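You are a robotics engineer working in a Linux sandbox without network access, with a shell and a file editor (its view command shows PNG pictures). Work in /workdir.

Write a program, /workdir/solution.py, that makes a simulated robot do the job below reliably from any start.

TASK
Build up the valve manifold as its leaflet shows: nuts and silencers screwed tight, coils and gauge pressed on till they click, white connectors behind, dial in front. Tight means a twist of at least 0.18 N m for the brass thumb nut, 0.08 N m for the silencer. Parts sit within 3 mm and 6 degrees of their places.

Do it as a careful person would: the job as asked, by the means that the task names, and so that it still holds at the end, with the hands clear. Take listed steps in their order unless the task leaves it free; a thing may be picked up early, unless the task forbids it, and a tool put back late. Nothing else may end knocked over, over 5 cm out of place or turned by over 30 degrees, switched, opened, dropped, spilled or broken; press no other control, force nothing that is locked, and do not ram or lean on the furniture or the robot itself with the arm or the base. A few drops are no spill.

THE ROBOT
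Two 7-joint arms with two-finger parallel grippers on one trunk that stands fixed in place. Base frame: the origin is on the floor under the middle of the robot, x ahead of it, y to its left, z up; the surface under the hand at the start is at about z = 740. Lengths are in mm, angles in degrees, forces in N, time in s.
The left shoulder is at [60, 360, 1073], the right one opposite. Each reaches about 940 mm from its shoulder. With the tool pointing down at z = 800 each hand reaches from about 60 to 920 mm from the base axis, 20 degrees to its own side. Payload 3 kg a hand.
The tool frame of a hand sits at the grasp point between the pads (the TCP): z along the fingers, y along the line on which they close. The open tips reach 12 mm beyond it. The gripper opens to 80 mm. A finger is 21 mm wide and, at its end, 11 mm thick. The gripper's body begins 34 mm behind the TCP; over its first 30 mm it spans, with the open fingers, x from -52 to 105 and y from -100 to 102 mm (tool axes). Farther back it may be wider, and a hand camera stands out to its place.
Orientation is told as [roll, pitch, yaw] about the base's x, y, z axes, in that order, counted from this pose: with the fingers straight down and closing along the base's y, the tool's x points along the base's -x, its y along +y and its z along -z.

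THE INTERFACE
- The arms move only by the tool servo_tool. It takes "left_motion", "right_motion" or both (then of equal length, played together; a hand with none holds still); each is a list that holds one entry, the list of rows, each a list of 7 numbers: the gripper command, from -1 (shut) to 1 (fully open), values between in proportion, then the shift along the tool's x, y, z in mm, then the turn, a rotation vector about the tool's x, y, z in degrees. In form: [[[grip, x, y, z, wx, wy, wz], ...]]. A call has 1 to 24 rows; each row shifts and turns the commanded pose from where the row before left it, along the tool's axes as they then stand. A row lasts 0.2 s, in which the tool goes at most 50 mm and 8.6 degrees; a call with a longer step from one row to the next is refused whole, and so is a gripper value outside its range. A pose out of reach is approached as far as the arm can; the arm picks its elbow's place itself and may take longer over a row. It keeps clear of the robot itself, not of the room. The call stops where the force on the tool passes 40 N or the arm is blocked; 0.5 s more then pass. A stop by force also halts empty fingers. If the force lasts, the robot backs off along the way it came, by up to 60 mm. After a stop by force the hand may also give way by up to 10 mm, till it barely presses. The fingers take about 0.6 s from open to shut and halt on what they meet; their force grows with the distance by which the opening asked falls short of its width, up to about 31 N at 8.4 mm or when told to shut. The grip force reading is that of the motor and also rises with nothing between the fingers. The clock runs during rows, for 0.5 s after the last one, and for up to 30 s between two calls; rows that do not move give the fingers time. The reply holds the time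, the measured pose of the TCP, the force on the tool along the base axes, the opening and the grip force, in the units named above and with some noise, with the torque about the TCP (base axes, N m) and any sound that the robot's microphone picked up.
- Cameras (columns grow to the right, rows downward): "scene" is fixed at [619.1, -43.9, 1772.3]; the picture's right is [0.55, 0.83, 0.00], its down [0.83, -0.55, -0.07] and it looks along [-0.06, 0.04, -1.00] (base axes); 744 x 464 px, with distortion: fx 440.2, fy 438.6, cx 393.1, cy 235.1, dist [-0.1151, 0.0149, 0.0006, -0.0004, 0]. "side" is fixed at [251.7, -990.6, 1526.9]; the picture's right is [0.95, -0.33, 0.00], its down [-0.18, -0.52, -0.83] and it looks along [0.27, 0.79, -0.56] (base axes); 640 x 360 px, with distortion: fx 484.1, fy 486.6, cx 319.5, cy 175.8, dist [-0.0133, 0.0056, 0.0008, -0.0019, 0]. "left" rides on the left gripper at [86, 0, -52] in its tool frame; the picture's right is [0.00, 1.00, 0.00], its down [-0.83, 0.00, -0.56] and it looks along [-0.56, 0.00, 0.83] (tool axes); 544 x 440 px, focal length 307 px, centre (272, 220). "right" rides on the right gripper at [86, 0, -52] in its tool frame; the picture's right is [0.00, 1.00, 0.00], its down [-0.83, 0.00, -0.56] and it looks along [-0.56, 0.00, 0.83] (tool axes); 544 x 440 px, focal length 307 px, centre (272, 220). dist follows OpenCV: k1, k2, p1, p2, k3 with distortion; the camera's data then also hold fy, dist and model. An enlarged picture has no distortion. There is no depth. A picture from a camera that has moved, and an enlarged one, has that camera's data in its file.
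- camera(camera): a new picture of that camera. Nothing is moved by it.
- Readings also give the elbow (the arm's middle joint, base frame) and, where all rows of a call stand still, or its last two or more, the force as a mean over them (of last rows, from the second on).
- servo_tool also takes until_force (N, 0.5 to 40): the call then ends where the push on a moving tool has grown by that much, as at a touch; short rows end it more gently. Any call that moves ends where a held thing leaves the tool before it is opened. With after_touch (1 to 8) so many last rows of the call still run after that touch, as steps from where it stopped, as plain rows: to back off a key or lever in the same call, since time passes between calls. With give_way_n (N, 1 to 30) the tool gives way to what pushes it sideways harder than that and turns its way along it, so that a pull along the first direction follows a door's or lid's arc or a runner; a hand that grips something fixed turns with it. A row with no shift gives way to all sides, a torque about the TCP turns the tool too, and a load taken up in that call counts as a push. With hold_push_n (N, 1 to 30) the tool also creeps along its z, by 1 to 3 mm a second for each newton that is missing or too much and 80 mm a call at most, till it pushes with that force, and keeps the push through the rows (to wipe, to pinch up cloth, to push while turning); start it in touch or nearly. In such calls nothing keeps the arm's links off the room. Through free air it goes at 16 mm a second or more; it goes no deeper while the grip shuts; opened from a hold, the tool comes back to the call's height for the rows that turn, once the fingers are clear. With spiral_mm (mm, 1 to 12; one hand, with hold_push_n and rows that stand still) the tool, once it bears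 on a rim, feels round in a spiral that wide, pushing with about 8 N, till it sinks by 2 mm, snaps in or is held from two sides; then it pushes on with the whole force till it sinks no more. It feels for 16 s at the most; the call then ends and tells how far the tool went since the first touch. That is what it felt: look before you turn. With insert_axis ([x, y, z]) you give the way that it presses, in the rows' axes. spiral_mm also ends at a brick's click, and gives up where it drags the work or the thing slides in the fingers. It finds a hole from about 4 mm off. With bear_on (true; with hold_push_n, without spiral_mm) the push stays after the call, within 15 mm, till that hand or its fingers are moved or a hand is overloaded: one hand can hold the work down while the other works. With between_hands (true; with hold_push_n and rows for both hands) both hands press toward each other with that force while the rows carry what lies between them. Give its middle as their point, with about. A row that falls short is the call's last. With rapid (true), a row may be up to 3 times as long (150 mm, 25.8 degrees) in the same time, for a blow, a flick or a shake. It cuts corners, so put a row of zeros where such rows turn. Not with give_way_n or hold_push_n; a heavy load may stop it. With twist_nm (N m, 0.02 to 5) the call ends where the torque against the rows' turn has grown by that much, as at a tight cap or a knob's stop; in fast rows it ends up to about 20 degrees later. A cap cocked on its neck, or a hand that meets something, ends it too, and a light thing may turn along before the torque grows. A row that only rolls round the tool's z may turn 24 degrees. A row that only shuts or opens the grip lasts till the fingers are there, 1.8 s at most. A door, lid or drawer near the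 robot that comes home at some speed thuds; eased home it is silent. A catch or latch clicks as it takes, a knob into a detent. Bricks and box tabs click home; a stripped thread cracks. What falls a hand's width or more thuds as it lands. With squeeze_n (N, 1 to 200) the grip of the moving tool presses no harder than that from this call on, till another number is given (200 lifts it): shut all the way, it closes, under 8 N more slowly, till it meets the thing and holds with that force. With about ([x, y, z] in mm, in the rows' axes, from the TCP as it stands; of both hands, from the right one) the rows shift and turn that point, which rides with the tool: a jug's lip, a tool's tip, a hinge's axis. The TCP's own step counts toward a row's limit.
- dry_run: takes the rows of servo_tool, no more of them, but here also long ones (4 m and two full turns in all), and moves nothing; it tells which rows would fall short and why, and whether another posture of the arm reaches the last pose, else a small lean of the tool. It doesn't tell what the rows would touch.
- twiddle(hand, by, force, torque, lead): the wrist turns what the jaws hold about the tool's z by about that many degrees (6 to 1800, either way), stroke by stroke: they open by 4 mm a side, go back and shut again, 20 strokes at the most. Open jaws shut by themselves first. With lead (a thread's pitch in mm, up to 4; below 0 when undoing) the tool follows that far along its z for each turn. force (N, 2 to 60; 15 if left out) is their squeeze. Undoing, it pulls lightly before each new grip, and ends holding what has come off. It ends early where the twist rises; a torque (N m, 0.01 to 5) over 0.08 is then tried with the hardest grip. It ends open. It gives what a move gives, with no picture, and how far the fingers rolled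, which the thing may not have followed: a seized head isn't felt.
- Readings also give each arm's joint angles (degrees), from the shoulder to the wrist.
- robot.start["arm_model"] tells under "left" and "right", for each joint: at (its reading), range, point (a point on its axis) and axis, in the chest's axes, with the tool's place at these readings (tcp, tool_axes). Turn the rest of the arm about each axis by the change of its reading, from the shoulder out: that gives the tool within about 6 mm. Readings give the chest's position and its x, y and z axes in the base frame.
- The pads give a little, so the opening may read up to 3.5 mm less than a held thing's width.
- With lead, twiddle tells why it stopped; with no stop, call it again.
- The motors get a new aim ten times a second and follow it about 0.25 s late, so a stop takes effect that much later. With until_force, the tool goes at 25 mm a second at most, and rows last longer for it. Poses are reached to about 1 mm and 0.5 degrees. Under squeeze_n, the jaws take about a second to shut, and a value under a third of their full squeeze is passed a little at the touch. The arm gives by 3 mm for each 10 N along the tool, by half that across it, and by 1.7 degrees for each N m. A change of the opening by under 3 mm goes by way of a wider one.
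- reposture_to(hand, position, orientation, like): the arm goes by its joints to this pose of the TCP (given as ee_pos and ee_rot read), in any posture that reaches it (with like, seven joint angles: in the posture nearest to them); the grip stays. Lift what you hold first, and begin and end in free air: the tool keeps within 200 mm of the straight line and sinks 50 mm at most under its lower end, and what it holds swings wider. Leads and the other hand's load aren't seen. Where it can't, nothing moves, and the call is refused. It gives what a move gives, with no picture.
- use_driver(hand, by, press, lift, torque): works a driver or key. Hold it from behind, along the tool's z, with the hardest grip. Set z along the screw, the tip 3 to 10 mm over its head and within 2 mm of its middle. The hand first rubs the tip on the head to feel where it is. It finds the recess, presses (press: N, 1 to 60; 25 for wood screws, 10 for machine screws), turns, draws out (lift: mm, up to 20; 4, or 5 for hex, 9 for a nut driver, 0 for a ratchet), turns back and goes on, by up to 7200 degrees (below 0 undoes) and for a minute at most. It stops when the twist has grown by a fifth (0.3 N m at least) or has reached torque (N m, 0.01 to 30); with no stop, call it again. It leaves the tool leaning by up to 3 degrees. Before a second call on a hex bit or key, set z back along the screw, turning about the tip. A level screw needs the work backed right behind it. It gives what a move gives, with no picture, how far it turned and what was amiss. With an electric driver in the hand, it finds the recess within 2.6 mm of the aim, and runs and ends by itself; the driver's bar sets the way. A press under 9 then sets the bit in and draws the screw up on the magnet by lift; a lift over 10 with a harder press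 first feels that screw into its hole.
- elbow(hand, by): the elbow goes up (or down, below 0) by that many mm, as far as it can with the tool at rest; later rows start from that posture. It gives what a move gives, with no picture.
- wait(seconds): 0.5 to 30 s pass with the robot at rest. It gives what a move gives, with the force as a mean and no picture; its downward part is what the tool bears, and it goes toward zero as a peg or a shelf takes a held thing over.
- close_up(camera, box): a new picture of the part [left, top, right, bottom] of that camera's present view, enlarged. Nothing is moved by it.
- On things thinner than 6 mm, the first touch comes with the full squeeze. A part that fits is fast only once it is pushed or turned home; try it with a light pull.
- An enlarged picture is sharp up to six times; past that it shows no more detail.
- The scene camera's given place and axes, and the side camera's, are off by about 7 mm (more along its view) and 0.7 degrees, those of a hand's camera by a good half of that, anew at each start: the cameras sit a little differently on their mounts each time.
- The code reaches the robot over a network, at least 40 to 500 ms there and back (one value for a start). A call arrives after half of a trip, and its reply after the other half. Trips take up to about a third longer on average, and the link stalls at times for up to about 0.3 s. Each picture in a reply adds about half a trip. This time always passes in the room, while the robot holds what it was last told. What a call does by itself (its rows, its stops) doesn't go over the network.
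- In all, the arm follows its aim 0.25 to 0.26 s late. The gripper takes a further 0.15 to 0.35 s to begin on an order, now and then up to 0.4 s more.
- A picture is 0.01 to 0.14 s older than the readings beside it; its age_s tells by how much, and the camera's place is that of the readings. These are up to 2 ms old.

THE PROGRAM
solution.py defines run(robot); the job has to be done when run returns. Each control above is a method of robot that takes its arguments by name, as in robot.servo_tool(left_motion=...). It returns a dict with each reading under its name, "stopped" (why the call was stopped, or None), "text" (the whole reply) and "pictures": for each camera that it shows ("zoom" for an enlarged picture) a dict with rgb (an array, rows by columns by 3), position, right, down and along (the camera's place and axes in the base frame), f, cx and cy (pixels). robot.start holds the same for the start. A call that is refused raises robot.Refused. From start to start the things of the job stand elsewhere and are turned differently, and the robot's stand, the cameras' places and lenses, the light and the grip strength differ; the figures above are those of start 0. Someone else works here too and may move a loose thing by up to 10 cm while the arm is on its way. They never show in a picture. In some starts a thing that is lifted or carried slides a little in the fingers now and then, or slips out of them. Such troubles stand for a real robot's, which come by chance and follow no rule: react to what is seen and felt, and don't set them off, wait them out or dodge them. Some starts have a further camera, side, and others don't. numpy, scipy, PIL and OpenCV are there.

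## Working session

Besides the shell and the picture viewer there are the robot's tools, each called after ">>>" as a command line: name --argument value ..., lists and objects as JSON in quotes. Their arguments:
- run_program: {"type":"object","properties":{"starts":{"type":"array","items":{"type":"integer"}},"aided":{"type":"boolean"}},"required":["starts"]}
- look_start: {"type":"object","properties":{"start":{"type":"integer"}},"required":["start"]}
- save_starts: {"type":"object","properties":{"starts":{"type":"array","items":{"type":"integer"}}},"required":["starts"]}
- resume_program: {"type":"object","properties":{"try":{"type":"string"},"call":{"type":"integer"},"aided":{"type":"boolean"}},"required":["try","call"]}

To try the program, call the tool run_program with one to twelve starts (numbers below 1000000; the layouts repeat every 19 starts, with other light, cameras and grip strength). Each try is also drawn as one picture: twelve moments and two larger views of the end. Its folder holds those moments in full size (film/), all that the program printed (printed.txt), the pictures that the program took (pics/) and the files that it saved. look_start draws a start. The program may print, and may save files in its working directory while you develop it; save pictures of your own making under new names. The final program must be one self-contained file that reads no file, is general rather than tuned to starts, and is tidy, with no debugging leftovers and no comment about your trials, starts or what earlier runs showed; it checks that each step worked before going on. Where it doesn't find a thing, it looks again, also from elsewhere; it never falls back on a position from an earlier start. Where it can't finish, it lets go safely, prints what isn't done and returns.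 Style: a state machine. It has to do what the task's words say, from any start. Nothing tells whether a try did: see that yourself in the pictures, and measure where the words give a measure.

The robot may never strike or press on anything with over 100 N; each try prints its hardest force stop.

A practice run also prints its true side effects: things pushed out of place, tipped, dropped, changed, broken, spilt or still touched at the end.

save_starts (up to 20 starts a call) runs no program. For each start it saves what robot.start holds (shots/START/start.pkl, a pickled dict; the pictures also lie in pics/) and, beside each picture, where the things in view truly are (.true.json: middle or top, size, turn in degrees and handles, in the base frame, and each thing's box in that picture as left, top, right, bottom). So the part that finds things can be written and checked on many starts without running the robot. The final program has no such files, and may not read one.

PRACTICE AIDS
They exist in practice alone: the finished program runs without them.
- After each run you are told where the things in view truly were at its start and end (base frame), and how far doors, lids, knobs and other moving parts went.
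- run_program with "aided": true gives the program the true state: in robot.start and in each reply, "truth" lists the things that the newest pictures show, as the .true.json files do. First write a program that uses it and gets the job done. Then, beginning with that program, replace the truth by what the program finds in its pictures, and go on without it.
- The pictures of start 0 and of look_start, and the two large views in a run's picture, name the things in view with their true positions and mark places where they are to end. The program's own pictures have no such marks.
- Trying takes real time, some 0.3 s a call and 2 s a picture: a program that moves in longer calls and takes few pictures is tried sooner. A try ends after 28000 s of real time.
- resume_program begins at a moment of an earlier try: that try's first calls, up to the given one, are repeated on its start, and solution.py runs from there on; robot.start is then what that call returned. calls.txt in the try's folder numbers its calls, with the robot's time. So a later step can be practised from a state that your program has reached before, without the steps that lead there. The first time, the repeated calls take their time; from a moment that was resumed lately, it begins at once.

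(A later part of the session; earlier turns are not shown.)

```bash
cd /workdir; cat src/32_colour.py src/35_calib.py src/40_fit.py
```

```text
HUES = {"orange": (13.3, 6, 0.45), "red": (2.8, 6, 0.5), "yellow": (48, 7, 0.55), "brass": (40.5, 6.5, 0.42),
        "green": (131, 25, 0.25), "blue": (218, 12, 0.45)}
GREYS = ("steel", "white", "black")
TABLE_COLOUR = vec(155, 148, 136)


def ramp(values, low, high):
    return np.clip((values - low) / (high - low), 0, 1)


def likeness(colours, name):
    """From 0 to 1, how much each colour looks like the named one."""
    hue, saturation, value = cv2.split(cv2.cvtColor(np.ascontiguousarray(colours, np.float32), cv2.COLOR_RGB2HSV))
    if name in HUES:
        middle, width, least = HUES[name]
        off = abs((hue - middle + 180) % 360 - 180)
        vivid = ramp(saturation, least - 0.12, least + 0.05) * ramp(value, 0.06, 0.14)
        return vivid * ramp(off, 1.4 * width, 0.7 * width)
    if name == "black":
        return ramp(value, 0.4, 0.27) * ramp(saturation * value, 0.07, 0.035)
    warmth = (colours[..., 0] - colours[..., 2]) / (value + 0.02)
    if name == "white":
        return ramp(value, 0.22, 0.4) * ramp(saturation, 0.22, 0.14) * ramp(warmth, 0.1, 0.05) * ramp(warmth, -0.08, -0.03)
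    return ramp(saturation, 0.4, 0.28) * ramp(warmth, 0.07, 0.0)


def colour_gain(view, manifold):
    """The gains that give the table around the manifold its proper colour."""
    grid = plane_grid(np.r_[-95:-55:4, 50:125:4], np.arange(-250, 250, 4), -MANIFOLD_HEIGHT)
    pixels = view.project(apply(manifold, grid))
    colours = sample(view.rgb.astype(np.float32) + 1, pixels)[view.covers(pixels)]
    brightness = colours.mean(axis=1, keepdims=True)
    return (TABLE_COLOUR / np.median(colours / brightness, axis=0) / np.median(brightness)).astype(np.float32)


# ---------------------------------------------------------------- manifold and camera mounts

def dark_spots(view, frame, xs, ys, radius):
    """How much darker than its surroundings each point of the frame's plane looks."""
    step = xs[1] - xs[0]
    pixels = view.project(apply(frame, plane_grid(xs, ys)))
    flat = cv2.GaussianBlur(sample(view.grey(), pixels), (0, 0), 0.6)
    around = cv2.morphologyEx(flat, cv2.MORPH_CLOSE, disc(radius / step))
    return (1 - flat / np.maximum(around, 20)) * (around > 20) * view.covers(pixels)


def match_manifold(view, frame, reach, yaws):
    """The level pose near the frame that best explains the holes and pins in the view."""
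    step = 0.75
    xs = np.arange(-reach[0] - 90, reach[0] + 90, step)
    ys = np.arange(-reach[1] - 190, reach[1] + 190, step)
    small, large = (cv2.GaussianBlur(dark_spots(view, frame, xs, ys, radius), (0, 0), 1.3)
                    for radius in (4.5, 9))
    sight = apply(inverse(frame), view.camera[:3, 3])
    pins = PINS + vec(*(-4 * sight[:2] / sight[2]), 0)
    rows, columns = int(2 * reach[0] / step), int(2 * reach[1] / step)
    best = 0, frame
    for yaw in yaws:
        total = np.zeros((rows, columns), np.float32)
        for spots, points, weight in ((small, PORTS, 1), (small, pins, 0.5), (large, SOCKETS, 1)):
            for x, y, _ in apply(turn(z=yaw), points):
                i, j = int(round((x + 90) / step)), int(round((y + 190) / step))
                total += weight * np.minimum(spots[i:i + rows, j:j + columns], 0.45)
        i, j = np.unravel_index(total.argmax(), total.shape)
        if total[i, j] > best[0]:
            best = total[i, j], frame @ shift(i * step - reach[0], j * step - reach[1]) @ turn(z=yaw)
    return best


def port_pixels(view, frame):
    """The ports that the view shows clearly: their places on the manifold and their pixels."""
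    xs = np.arange(-6, 6.01, 0.2)
    grid = plane_grid(xs, xs)
    radius = np.linalg.norm(grid, axis=-1)
    grey, found = view.grey(), []
    for port in PORTS:
        centre = port.copy()
        for _ in range(4):
            pixels = view.project(apply(frame, centre + grid))
            patch = sample(grey, pixels)
            dark, light = np.median(patch[radius < 1.8]), np.percentile(patch[abs(radius - 4) < 0.5], 35)
            weight = np.clip((light - patch) / max(light - dark, 1) * 2 - 0.5, 0, 1) * (radius < 4)
            centre = centre + (grid * weight[..., None]).sum((0, 1)) / max(weight.sum(), 1)
        is_round = weight[abs(radius - 3.7) < 0.3].mean() < 0.06 and weight[radius < 2].mean() > 0.9
        if is_round and dark < 0.75 * light and view.covers(pixels).all():
            found.append((port, view.project(apply(frame, centre))))
    return found


def adjust(sightings, frame):
    """Fits the manifold's pose and the cameras' mounts to the ports seen.

    The mounts are updated in place. Returns the pose and the misfit in mm.
    """
    lenses = list({id(view.lens): view.lens for view, _ in sightings}.values())

    def unpack(x):
        for k, lens in enumerate(lenses):
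            error = x[4 + 6 * k:10 + 6 * k]
            lens.mount = CAMERA_IN_TOOL @ shift(*error[:3]) @ turn(*error[3:])
        return frame @ shift(*x[:3]) @ turn(z=x[3])

    def misfits(x):
        pose, result = unpack(x), []
        for view, found in sightings:
            points = apply(pose, [port for port, _ in found])
            result.append((view.project(points) - [pixel for _, pixel in found]) / view.scale(points)[:, None])
        return np.concatenate(result).ravel()

    weights = np.concatenate([[0, 0, 0.02, 0]] + [[0.03] * 3 + [0.3] * 3] * len(lenses))
    x = least_squares(lambda x: np.concatenate([misfits(x), weights * x]), np.zeros(len(weights)),
                      loss="soft_l1", f_scale=0.3).x
    return unpack(x), float(np.sqrt(np.mean(misfits(x) ** 2)))


# ---------------------------------------------------------------- fitting shapes to pictures

FREE = vec(0.01, 0.01, 0.01, 0.01, 0.01, 0.01)
LEVEL = vec(0.01, 0.01, 50, 50, 50, 0.01)
BETWEEN_PADS = vec(10, 5, 0.1, 5, 0.5, 5)


@functools.cache
def finger_solids(opening):
    half = opening / 2
    outlines = ([(-7, half), (11.5, half), (11.5, half + 15), (-7, half + 15)],
                [(-36, half + 9), (-7, half + 6), (-7, half + 16), (-25, half + 26), (-36, half + 26)])
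    return [Solid([(z, sign * y) for z, y in outline][::sign], -10, 10, None, turn(y=-90))
            for outline in outlines for sign in (1, -1)]


def in_sight(view, points, others, grow=1.0):
    """Which points are in the picture, and hidden neither by the fingers nor by other things."""
    eye = view.camera[:3, 3]
    seen = view.covers(view.project(points), 4) & ((points - eye) @ view.camera[:3, 2] > 20)
    middle = points.mean(axis=0)
    spread = np.linalg.norm(points - middle, axis=1).max()
    sight = unit(eye - middle)
    for solids, pose, margin in [(finger_solids(round(view.opening)), view.tool, grow)] + [(s.solids, p, -0.6) for s, p in others]:
        back = inverse(pose)
        centres = apply(pose, [solid.centre for solid in solids]) - middle
        aside = np.linalg.norm(np.cross(centres, sight), axis=1)
        for solid, offset in zip(solids, aside):
            if offset < solid.radius + spread + 2:
                seen &= ~solid.hides(apply(back, points), apply(back, eye), margin)
    return seen


class Edges:
    """The edges that one view shows near those of a shape in a pose."""

    def __init__(self, shape, pose, view, others, reach):
        eye = apply(inverse(pose), view.camera[:3, 3])
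        sight = eye - shape.points
        first, second = ((normals * sight).sum(axis=1) > 0 for normals in (shape.first, shape.second))
        chosen = np.flatnonzero((first != second) | (first & second & ~shape.blends))
        for solid in shape.solids:
            chosen = chosen[~solid.hides(shape.points[chosen], eye, -0.5)]
        self.total = len(chosen)
        if len(chosen):
            chosen = chosen[in_sight(view, apply(pose, shape.points[chosen]), others)]
        self.count = len(chosen)
        if not self.count:
            return
        self.index, self.shape = chosen, shape
        local = shape.points[chosen]
        points = apply(pose, local)
        across = unit(np.cross(shape.tangents[chosen], sight[chosen]))
        across *= np.sign((across * shape.outward[chosen]).sum(axis=1, keepdims=True) + 1e-9)
        self.jacobian = np.c_[across, np.radians(np.cross(local - shape.centre, across))]
        self.pixel = float(1 / view.scale(points).mean())
        step = max(0.7 * self.pixel, reach / 12)
        span = math.ceil(reach / step) + 3
        offsets = np.arange(-span, span + 1) * step
        lines = local[:, None] + offsets[:, None] * across[:, None]
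        along = shape.tangents[chosen][:, None] * np.where(shape.is_ring[chosen], 0.3, 0.6)[:, None, None]
        image = view.smoothed(step / self.pixel)
        colours = np.mean([sample(image, view.project(apply(pose, lines + k * along))) for k in (-1, 0, 1)], axis=0)
        roots = np.sqrt(colours + 0.02)
        change = np.linalg.norm(roots[:, 2:] - roots[:, :-2], axis=-1)
        strength = change / (change + 0.035)
        like = np.zeros(colours.shape[:2], np.float32)
        for colour in set(shape.colours[chosen]):
            rows = shape.colours[chosen] == colour
            like[rows] = np.maximum(likeness(colours[rows], colour), 0.4 * (colour in ("steel", "white")))
        self.is_outline = (first != second)[chosen] | shape.is_ring[chosen]
        inside, outside = np.maximum(like[:, :-6], like[:, 1:-5]), np.minimum(like[:, 6:], like[:, 5:-1])
        fits = np.where(self.is_outline[:, None], inside * (1 - 0.5 * outside), np.maximum(inside, outside))
        before, here, after = change[:, 1:-3], change[:, 2:-2], change[:, 3:-1]
        peaks = strength[:, 2:-2] * (0.15 + 0.85 * fits) * (here > before) * (here >= after)
        places = offsets[3:-3] + step * np.clip(0.5 * (after - before) / (2 * here - before - after + 1e-6), -0.5, 0.5)
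        best = np.argsort(-peaks, axis=1)[:, :4]
        self.places, self.peaks = np.take_along_axis(places, best, 1), np.take_along_axis(peaks, best, 1)

    def support(self):
        """For each edge point, how well the picture bears it out, from 0 to 1."""
        width = math.hypot(self.shape.roughness, 0.7 * self.pixel)
        return (self.peaks * np.exp(-0.5 * (self.places / width) ** 2)).max(axis=1)


def nudge(shape, pose, change):
    """The pose shifted and turned about the shape's centre, in its own axes."""
    return pose @ shift(*(shape.centre + change[:3])) @ turn(*change[3:]) @ shift(*-shape.centre)


def refine(shape, pose, views, others=(), reach=3.0, stiffness=FREE, frame=None):
    """Moves the shape till its edges lie on those of the views.

    stiffness weighs the shifts and turns that lead away from the given pose, along the axes
    of the frame, or else along those of the base and about the shape's centre.
    """
    start = pose
    frame = shift(*apply(pose, shape.centre)) if frame is None else frame
    lever = np.cross(np.eye(3), apply(inverse(pose), frame[:3, 3]) - shape.centre).T
    to_frame = np.kron(np.eye(2), (inverse(frame) @ pose)[:3, :3])
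    to_frame[:3, 3:] = to_frame[:3, :3] @ np.radians(lever)
    spring = to_frame.T @ np.diag(stiffness) @ to_frame
    for reach in [r for r in (reach, reach / 2, reach / 4) if r > 1.2] + [1.2, 0.8]:
        found = [edges for edges in (Edges(shape, pose, view, others, max(reach, 2 / view.scale(pose[:3, 3])))
                                     for view in views) if edges.count]
        if not found:
            break
        jacobian, places, peaks = (np.concatenate([getattr(edges, name) for edges in found])
                                   for name in ("jacobian", "places", "peaks"))
        blur = np.concatenate([np.full(edges.count, 0.7 * edges.pixel) for edges in found])[:, None]
        back = np.r_[apply(inverse(pose) @ start, shape.centre) - shape.centre, rotation_vector(inverse(pose) @ start)]
        change = np.zeros(6)
        for width in np.geomspace(0.6 * reach, 0.2 * reach, 8):
            variance = width ** 2 + blur ** 2
            weights = peaks ** 2 * np.exp(-0.5 * (places - (jacobian @ change)[:, None]) ** 2 / variance)
            weights /= (weights.sum(axis=1, keepdims=True) + 0.08) * variance * 20
            change = np.linalg.solve((jacobian.T * weights.sum(axis=1)) @ jacobian + spring,
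                                     jacobian.T @ (weights * places).sum(axis=1) + spring @ back)
        pose = nudge(shape, pose, change)
    return pose


class Fit:
    """A pose of a shape, and how well some views bear it out."""

    def __init__(self, shape, pose, views, others=()):
        self.shape, self.pose, self.views, self.others = shape, pose, views, others
        found = [Edges(shape, pose, view, others, max(1.2, 2.5 / view.scale(pose[:3, 3]))) for view in views]
        found = [edges for edges in found if edges.count > 0.2 * edges.total]
        support = np.concatenate([[0]] + [edges.support() for edges in found])
        weights = np.concatenate([[1]] + [np.where(edges.is_outline, 1, 0.5) / edges.pixel for edges in found])
        self.agreement, self.weight = float(support @ weights / weights.sum()), weights.sum()

    def merit(self):
        """A measure for choosing between poses of one thing; it counts the colours of small features too."""
        total = (self.agreement - 0.12) * self.weight * (1 + 0.05 * self.pose[2, 2])
        features = [patch for patch in self.shape.patches if patch[0] != self.shape.colour]
        for view, (colour, points, areas) in itertools.product(self.views, features):
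            eye, placed_points = apply(inverse(self.pose), view.camera[:3, 3]), apply(self.pose, points)
            seen = in_sight(view, placed_points, self.others) & ~self.shape.solids[0].hides(points, eye, -0.3)
            like = likeness(sample(view.smoothed(), view.project(placed_points)[None]), colour)[0]
            total += 0.2 * view.scale(self.pose[:3, 3]) * (seen * np.maximum(areas @ unit(eye), 0)) @ (like - 0.4)
        return total


@functools.cache
def lookalikes(shape):
    """The turns that leave a shape's main body about where it was."""
    body, found = shape.solids[0], []
    for rotation in Rotation.create_group("O").as_rotvec(degrees=True):
        change = shift(*body.centre) @ turn(*rotation) @ shift(*-body.centre)
        if body.gap(apply(change, body.corners)).max() < 2.5:
            found.append(change)
    return found


def laid_down(shape, pose, eye, floor):
    """The pose at rest that looks about the same from the eye, or None.

    The shape stands upright with its origin at the floor's height, or without one lies on the table.
    """
    up = min(shape.rests @ pose[:3, :3].T, key=lambda rest: angle_between(rest, UP)) if floor is None else pose[:3, 2]
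    centre = apply(pose, shape.centre)
    level = shape.resting(turn(*swing(up, UP)) @ pose, centre)
    if floor is not None:
        level[2, 3] = floor
    rise = apply(level, shape.centre)[2] - centre[2]
    if angle_between(up, UP) > 9 or not -5 < rise < 8:
        return None
    return shift(*(rise * (centre - eye)[:2] / (centre - eye)[2])) @ level


def fit(shape, pose, views, others, floors):
    """The best fit near a pose; it also tries the shape turned round, and at rest on the table or a floor."""
    pose = refine(shape, pose, views, others)
    turned = [Fit(shape, pose @ change, views, others) for change in lookalikes(shape)]
    fits = []
    for option in sorted(turned, key=lambda option: -option.merit)[:1 + len(turned) // 8]:
        free = refine(shape, option.pose, views, others, 2.0)
        if apply(free, shape.corners)[:, 2].min() > TABLE_Z - 1.5:
            fits.append(Fit(shape, free, views, others))
        for floor in (None, *floors):
            level = laid_down(shape, free, views[-1].camera[:3, 3], floor)
            if level is not None:
                fits.append(Fit(shape, refine(shape, level, views, others, 2.0, LEVEL), views, others))
                fits[-1].merit *= 1.07
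    return max(fits, key=lambda option: option.merit, default=Fit(shape, pose, (), others))


def fit_held(shape, pose, view, contact):
    """The best fit of a part that may have slid down between the pads, or swivelled about their contact."""
    closing = view.tool[:3, 1]
    sideways = unit(np.cross(closing, UP))
    frame = shift(*apply(view.tool, contact))
    frame[:3, :3] = np.stack([sideways, closing, np.cross(sideways, closing)], axis=1)
    options = []
    for slide, angle in itertools.product((0, -3, 3, 7, 11), (0, -10, 10, -22, 22)):
        start = frame @ shift(z=-slide) @ turn(y=angle) @ inverse(frame) @ pose
        result = Fit(shape, refine(shape, start, [view], (), 3.0, BETWEEN_PADS, frame), [view])
        options.append((result.agreement * (1 - 0.012 * abs(slide) - 0.006 * abs(angle) - 0.05 * bool(options)), result))
    return max(options, key=lambda option: option[0])[1]
```

```bash
cd /workdir; cat src/45_scene.py src/50_find.py
```

```text
# ---------------------------------------------------------------- what is known about the bench

BENCH_FRONT = -112.0


@dataclasses.dataclass(eq=False)
class Part:
    kind: str
    pose: np.ndarray

    @property
    def shape(self):
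        return SHAPES[self.kind]

    @property
    def centre(self):
        return apply(self.pose, self.shape.centre)


@dataclasses.dataclass(eq=False)
class Seat:
    """A place for a part, and how the part goes in; the heights count from the place."""

    kind: str
    pose: np.ndarray
    entry: float            # the part is lowered by feel from here
    drop: float             # it may be let go from here
    caught: float           # under this it has gone in, and isn't stopped by a rim
    clicks: bool = False
    torque: float = 0.0     # N m, for a screwed part
    cost: float = 0.0
    is_spare: bool = False
    is_fast: bool = False

    @property
    def needs_fastening(self):
        return (self.clicks or self.torque > 0) and not self.is_fast

    def height(self, pose):
        return pose[2, 3] - self.pose[2, 3]

    def holds(self, part):
        """Whether the part sits here, or waits here to be pressed or screwed home."""
        aside = np.linalg.norm(part.pose[:2, 3] - self.pose[:2, 3])
        highest = self.caught if self.needs_fastening else 2.2
        if part.kind != self.kind or aside > 2.2 or not -2.2 < self.height(part.pose) < highest:
            return False
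        if self.torque:
            return angle_between(part.pose[:3, 2], UP) < (12 if self.needs_fastening else 5)
        return min(twist(part.pose @ twin, self.pose) for twin in twins(self.kind)) < 4.5


def leaflet_seats(manifold):
    """The seats in the order in which the leaflet fills them."""
    def seats(kinds, places, *heights, **fastening):
        return [Seat(kind, manifold @ shift(*place), *heights, **fastening) for kind, place in zip(kinds, places)]

    return (seats(["gasket"] * 4, [(0, y, 0) for y in STATIONS], 11, 4, 6)
            + seats(["blue valve", "yellow valve", "block", "red valve"], [(0, y, 2) for y in STATIONS], 9, 2, 4.5)
            + seats(["bar"], [(STUD_X, 0, 26)], 21, 0, 3)
            + seats(["nut"] * 2, [(STUD_X, y, 34) for y in (STUD_Y, -STUD_Y)], 13, 6, 8.7, torque=0.26)
            + seats(["coil"] * 3, [(ARMATURE_X, STATIONS[k], 26) for k in (0, 1, 3)], 21, 0, 9, clicks=True)
            + seats(["gauge"], SOCKETS[:1], 16, 0, 5, clicks=True)
            + seats(["silencer"] * 2, SOCKETS[1:], 13, 3, 7.5, torque=0.125))


def overlap(shape, pose, other, other_pose, grow):
    """The share of a shape's skin that lies within another shape grown by that much."""
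    if np.linalg.norm(apply(pose, shape.centre) - apply(other_pose, other.centre)) > shape.radius + other.radius:
        return 0.0
    return float(np.mean(other.gap(apply(inverse(other_pose) @ pose, shape.skin[::3])) < grow))


def leaflet_pose(manifold, foot):
    return manifold @ shift(foot, 0, -MANIFOLD_HEIGHT) @ turn(y=LEAFLET_LEAN)


class Scene:
    """The fixed things and the parts, where they were last seen."""

    def __init__(self, manifold):
        self.manifold, self.seats = manifold, leaflet_seats(manifold)
        self.rack, self.leaflet = None, leaflet_pose(manifold, 200)
        self.parts, self.shunned = [], []

    def occupant(self, seat):
        return next((part for part in self.parts if seat.holds(part)), None)

    def open_seats(self):
        return [seat for seat in self.seats if seat.needs_fastening or not self.occupant(seat)]

    def loose(self, kind=None):
        return [part for part in self.parts
                if kind in (None, part.kind) and not any(seat.holds(part) for seat in self.seats)]

    def stands(self, shape):
        """The poses, other than on the table, in which a shape can stand upright."""
        poses = [seat.pose for seat in self.seats if SHAPES[seat.kind] is shape]
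        if self.rack is not None and shape in (SHAPES["gauge"], SHAPES["silencer"]):
            poses += [self.rack @ shift(*hole) for hole in RACK_HOLES]
        return poses

    def floors(self, shape, pose):
        return {stand[2, 3] for stand in self.stands(shape) if distance(stand, pose) < 7}

    def things(self, *without):
        fixed = [(MANIFOLD, self.manifold)] + ([] if self.rack is None else [(RACK, self.rack)])
        return fixed + [(part.shape, part.pose) for part in self.parts if part not in without]

    def cloud(self, centre, *without):
        """Points on all the things that a hand at this place could meet."""
        points = np.concatenate([apply(pose, shape.skin) for shape, pose in self.things(*without)])
        away = np.linalg.norm(points - centre, axis=1)
        return points[away < np.where(points[:, 2] > TABLE_Z + 12, 170, 110)]

    def gaps(self, points, *without):
        """How far each point is from the nearest thing, as far as that is under 10 mm."""
        middle = points.mean(axis=0)
        spread = np.linalg.norm(points - middle, axis=1).max()
        gaps = [LEAFLET.gap(apply(inverse(self.leaflet), points))]
        for shape, pose in self.things(*without):
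            local, centre = apply(inverse(pose), points), apply(inverse(pose), middle)
            gaps += [solid.gap(local) for solid in shape.solids if solid.gap(centre) < spread + 10]
        return np.min(gaps, axis=0)

    def is_free(self, shape, pose, limit=0.15):
        """Whether a shape in this pose is on the bench and takes room that nothing else has."""
        if apply(inverse(self.manifold) @ pose, shape.centre)[0] < BENCH_FRONT:
            return False
        return all(overlap(shape, pose, other, other_pose, 0.6) < limit + 0.35 if other is shape
                   else overlap(shape, pose, other, other_pose, -1.5) < limit
                   for other, other_pose in self.things() + [(LEAFLET, self.leaflet)])

    def abroad(self, points):
        """From 0 to 1, how far points lie out among the neighbours' things."""
        y = apply(inverse(self.manifold), points)[..., 1]
        return ramp(y, -335, -400) + ramp(y, 260, 350)

    def plausibility(self, shape, pose):
        """From 0 to 1, how likely a shape is to lie like this."""
        skin = apply(pose, shape.skin)
        is_flat = (shape.rests @ pose[2, :3] > 0.996) & (skin[:, 2].min() < TABLE_Z + 1.5)
        gap = self.gaps(skin).min()
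        support = 1.0 if is_flat[0] else 0.9 if is_flat.any() or gap < 2.5 else 0.75
        clash = ramp(gap, -1.5, -4) if pose[2, 2] < 0.99 else 0
        return support * (1 - 0.15 * self.abroad(pose[:3, 3])) * (1 - 0.3 * clash)

    def leaflet_gap(self, points):
        return LEAFLET.gap(apply(inverse(self.leaflet), points)).min()


# ---------------------------------------------------------------- finding things

LOOKS_LIKE = {"steel": ("black", "white"), "black": ("steel",), "brass": ("yellow",)}
RANDOM = np.random.default_rng(0)


def evidence(view, colour, things, width):
    """Positive where the view shows that colour on something new, negative where it shows another."""
    like = likeness(view.smoothed(), colour).astype(np.float32)
    unsure, explained = (np.zeros(like.shape, np.uint8) for _ in range(2))
    bodies = [(finger_solids(round(view.opening)), view.tool)] + [(shape.solids, pose) for shape, pose in things]
    for solids, pose in bodies:
        for solid in solids:
            corners = view.project(apply(pose, solid.corners)).clip(-4000, 4000)
            is_alike = solid.colour in LOOKS_LIKE.get(colour, ()) + (None, colour)
            cv2.fillConvexPoly(explained if is_alike else unsure, cv2.convexHull(corners.round().astype(np.int32)), 1)
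    explained = cv2.dilate(explained, disc(2))
    like[explained > 0] = 0
    too_wide = round((2.2 if colour in GREYS else 2.7) * width * view.magnification)
    like -= cv2.morphologyEx(like, cv2.MORPH_OPEN, np.ones((too_wide, too_wide), np.uint8))
    image = cv2.GaussianBlur(np.maximum(1.7 * like, np.maximum(0.45 * unsure, 0.65 * explained)) - 0.7, (0, 0), 1.2)
    image[[0, -1]] = image[:, [0, -1]] = 0
    return image.astype(np.float32)


def hot_spots(scene, views, images, spacing, count):
    """The places over the bench at which most views show the colour."""
    grid = apply(scene.manifold, plane_grid(np.arange(BENCH_FRONT, 290, 4), np.arange(-500, 460, 4)))
    images = [cv2.GaussianBlur(np.maximum(image, 0), (0, 0), 4 * view.magnification) for view, image in zip(views, images)]
    layers, heights = [], TABLE_Z + vec(2, 11, 21, 32, 44, 56, 68)
    for height in heights:
        grid[..., 2] = height
        total, seen = 0, 0.5
        for view, image in zip(views, images):
            pixels = view.project(grid)
            covered = view.covers(pixels)
            total, seen = total + covered * sample(image, pixels), seen + covered
        in_front = LEAFLET.gap(apply(inverse(scene.leaflet), grid)) > 0
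        layers.append(total / seen * in_front * (1 - 0.002 * (height - TABLE_Z)))
    heat, level, found = np.max(layers, axis=0) * (1 - 0.6 * scene.abroad(grid)), np.argmax(layers, axis=0), []
    while len(found) < count and heat.max() > 0.12:
        best = np.unravel_index(heat.argmax(), heat.shape)
        found.append(vec(*grid[best][:2], heights[level[best]]))
        heat[np.linalg.norm(grid - grid[best], axis=-1) < spacing] = 0
    return found


def colour_scores(shape, rotations, centres, views, images):
    """For many poses at once, the area of the shape on which the views show its colours."""
    total = 0
    for view, by_colour in zip(views, images):
        camera = inverse(view.camera)
        to_camera, middles = (camera[:3, :3] @ rotations).astype(np.float32), apply(camera, centres).astype(np.float32)
        sight = -(unit(middles)[:, None] @ to_camera)[:, 0]
        score = 0
        for colour, points, areas in shape.patches:
            local = (points - shape.centre).astype(np.float32) @ to_camera.transpose(0, 2, 1) + middles[:, None]
            pixels = view.centre + view.focal * local[..., :2] / np.maximum(local[..., 2:], 1)
            score += (np.maximum(sight @ areas.T, 0) * sample(by_colour[colour], pixels)).sum(axis=1)
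        total += np.where(score > 0, score, 0.5 * score)
    return total / len(views)


def match_colours(shape, spot, views, images, is_plain):
    """The poses near a spot in which the shape covers most of its colours.

    A plain pose is the shape's first rest on the table; otherwise it may lie or lean anyhow.
    """
    count, kept, brood = (500, 2, 50) if is_plain else (2400, 8, 40)
    rests = Rotation.from_rotvec([swing(rest + 1e-6, UP) for rest in shape.rests[:1 if is_plain else None]], degrees=True)
    props = RANDOM.choice([0] if is_plain else [0, 0.25, 0.8], (count, 1))
    turns = (Rotation.from_euler("z", RANDOM.uniform(0, 360, (count, 1)), degrees=True)
             * Rotation.from_rotvec(RANDOM.normal(size=(count, 3)) * props) * rests[RANDOM.integers(len(rests), size=count)])
    centres = spot + RANDOM.normal(0, 3 + 0.12 * shape.radius, (count, 3)) - 100 * UP * (props == 0)
    for spread in (1.0, 0.7, 0.5, 0.35, 0.2, None):
        rotations = turns.as_matrix()
        lowest = TABLE_Z - (rotations[:, 2] @ (shape.corners - shape.centre).T).min(axis=1)
        centres[:, 2] = np.maximum(centres[:, 2], lowest)
        scores = colour_scores(shape, rotations, centres, views, images)
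        scores -= abs(scores) * 0.003 * (centres[:, 2] - lowest)
        best, left = [], scores.copy()
        for _ in range(kept):
            best.append(left.argmax())
            left[rotations[:, :, shape.main_axis] @ rotations[best[-1], :, shape.main_axis] > 0.9] = -np.inf
        if spread is None:
            return [shift(*centres[k]) @ turn(*turns[k].as_rotvec(degrees=True)) @ shift(*-shape.centre)
                    for k in best[:kept // 2] if scores[k] > 0.6 * max(scores.max(), 1)]
        parents = np.repeat(best, brood)
        steps = RANDOM.normal(0, spread, (len(parents), 6))
        steps[::brood] = 0
        steps[:, 2:5] *= RANDOM.random((len(parents), 1)) < (0 if is_plain else 0.6)
        turns = Rotation.from_rotvec(steps[:, 3:] * 5 / shape.radius) * turns[parents]
        centres = centres[parents] + steps[:, :3] * (3 + 0.06 * shape.radius) * (1, 1, 0.6)


def nearest_views(views, point, count=4):
    """The views that show a point best."""
    showing = [view for view in views if in_sight(view, point[None], ())[0]]
    return sorted(showing, key=lambda view: -view.scale(point) * (1 + view.covers(view.project(point), 40)))[:count]


def candidates(scene, shape, views, is_plain):
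    """Yields poses in which a shape would explain colours that nothing in the scene explains."""
    width = np.median(np.ptp(shape.corners, axis=0))
    images = {view: {colour: evidence(view, colour, scene.things() + [(LEAFLET, scene.leaflet)], width)
                     for colour, _, _ in shape.patches} for view in views}
    for spot in hot_spots(scene, views, [images[view][shape.colour] for view in views], 12 + shape.radius / 2, 8):
        chosen = nearest_views(views, spot)
        if chosen:
            yield from match_colours(shape, spot, chosen, [images[view] for view in chosen], is_plain)


def find(scene, shape, views, guesses=()):
    """Yields, best first, the poses of a shape that the views show and the scene doesn't hold yet."""
    def rated(pose, is_final):
        chosen = nearest_views(views, apply(pose, shape.centre))
        if not chosen or not scene.is_free(shape, pose, 0.45):
            return 0, pose
        if is_final:
            result = fit(shape, pose, chosen, scene.things(), scene.floors(shape, pose))
        else:
            result = Fit(shape, refine(shape, pose, chosen, scene.things(), 3 + shape.radius / 30), chosen, scene.things())
        rating = result.agreement * scene.plausibility(shape, result.pose) * min(0.7 + 0.15 * len(chosen), 1)
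        return rating * scene.is_free(shape, result.pose), result.pose

    rough = []
    for poses, least in ((guesses, 1.4), (candidates(scene, shape, views, True), 1.4),
                         (candidates(scene, shape, views, False), 1.0)):
        rough = sorted(rough + [rated(pose, False) for pose in poses], key=lambda entry: -entry[0])
        while True:
            rough = [entry for entry in rough if entry[0] > 0.6 * shape.least_agreement and scene.is_free(shape, entry[1])]
            final = [rated(pose, True) for _, pose in rough[:1 if least > 1 else 3]]
            rating, pose = max(final, key=lambda entry: entry[0], default=(0, None))
            if rating < least * shape.least_agreement:
                break
            yield pose


def find_leaflet(manifold, views):
    """The pose of the leaflet behind the manifold in which all views agree on its print, or None."""
    grid = plane_grid(np.arange(30, 140, 1.5), np.arange(-200, 150, 1.5))[..., ::-1]
    best = 0.3, None
    for foot in range(170, 320, 2):
        pose = leaflet_pose(manifold, foot)
        prints = []
        for view in views:
            pixels = view.project(apply(pose, grid))
            flat = cv2.GaussianBlur(sample(view.grey(), pixels), (0, 0), 1.0)
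            prints.append((flat - cv2.GaussianBlur(flat, (0, 0), 6), view.covers(pixels) & (pixels[..., 1] < 335)))
        scores = [np.corrcoef(first[seen & also], second[seen & also])[0, 1]
                  for (first, seen), (second, also) in itertools.combinations(prints, 2) if (seen & also).sum() > 1500]
        if scores and np.mean(scores) > best[0]:
            best = np.mean(scores), pose
    return best[1]


def review(scene, views, subject=None):
    """Corrects the poses of the parts that the views show well, and forgets those that are gone."""
    loose = scene.loose()
    for part in sorted(scene.parts, key=lambda part: part is not subject):
        shape, others = part.shape, scene.things(part)
        skin = apply(part.pose, shape.skin[::7])
        showing = [view for view in views if part is subject or in_sight(view, skin, others).mean() > 0.7]
        if len(showing) < 2:
            continue
        is_settled = part is not subject and part not in loose
        if is_settled and Fit(shape, part.pose, showing, others).agreement > 0.6 * shape.least_agreement:
            continue
        result = fit(shape, part.pose, showing, others, scene.floors(shape, part.pose))
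        part.pose = result.pose
        if result.agreement < 0.8 * shape.least_agreement:
            scene.parts.remove(part)


def take_stock(scene, views):
    """Brings the scene up to date with the views, and adds the missing things that they show."""
    review(scene, views)
    for kind in ("blue valve", "yellow valve", "red valve", "block", "gasket", "nut", "coil", "gauge", "silencer", "bar"):
        if kind == "coil" and scene.rack is None:
            scene.rack = next(find(scene, RACK, views), None)
        missing = sum(seat.kind == kind for seat in scene.seats) - sum(part.kind == kind for part in scene.parts)
        for pose in itertools.islice(find(scene, SHAPES[kind], views, scene.stands(SHAPES[kind])), missing):
            scene.parts.append(Part(kind, pose))
```

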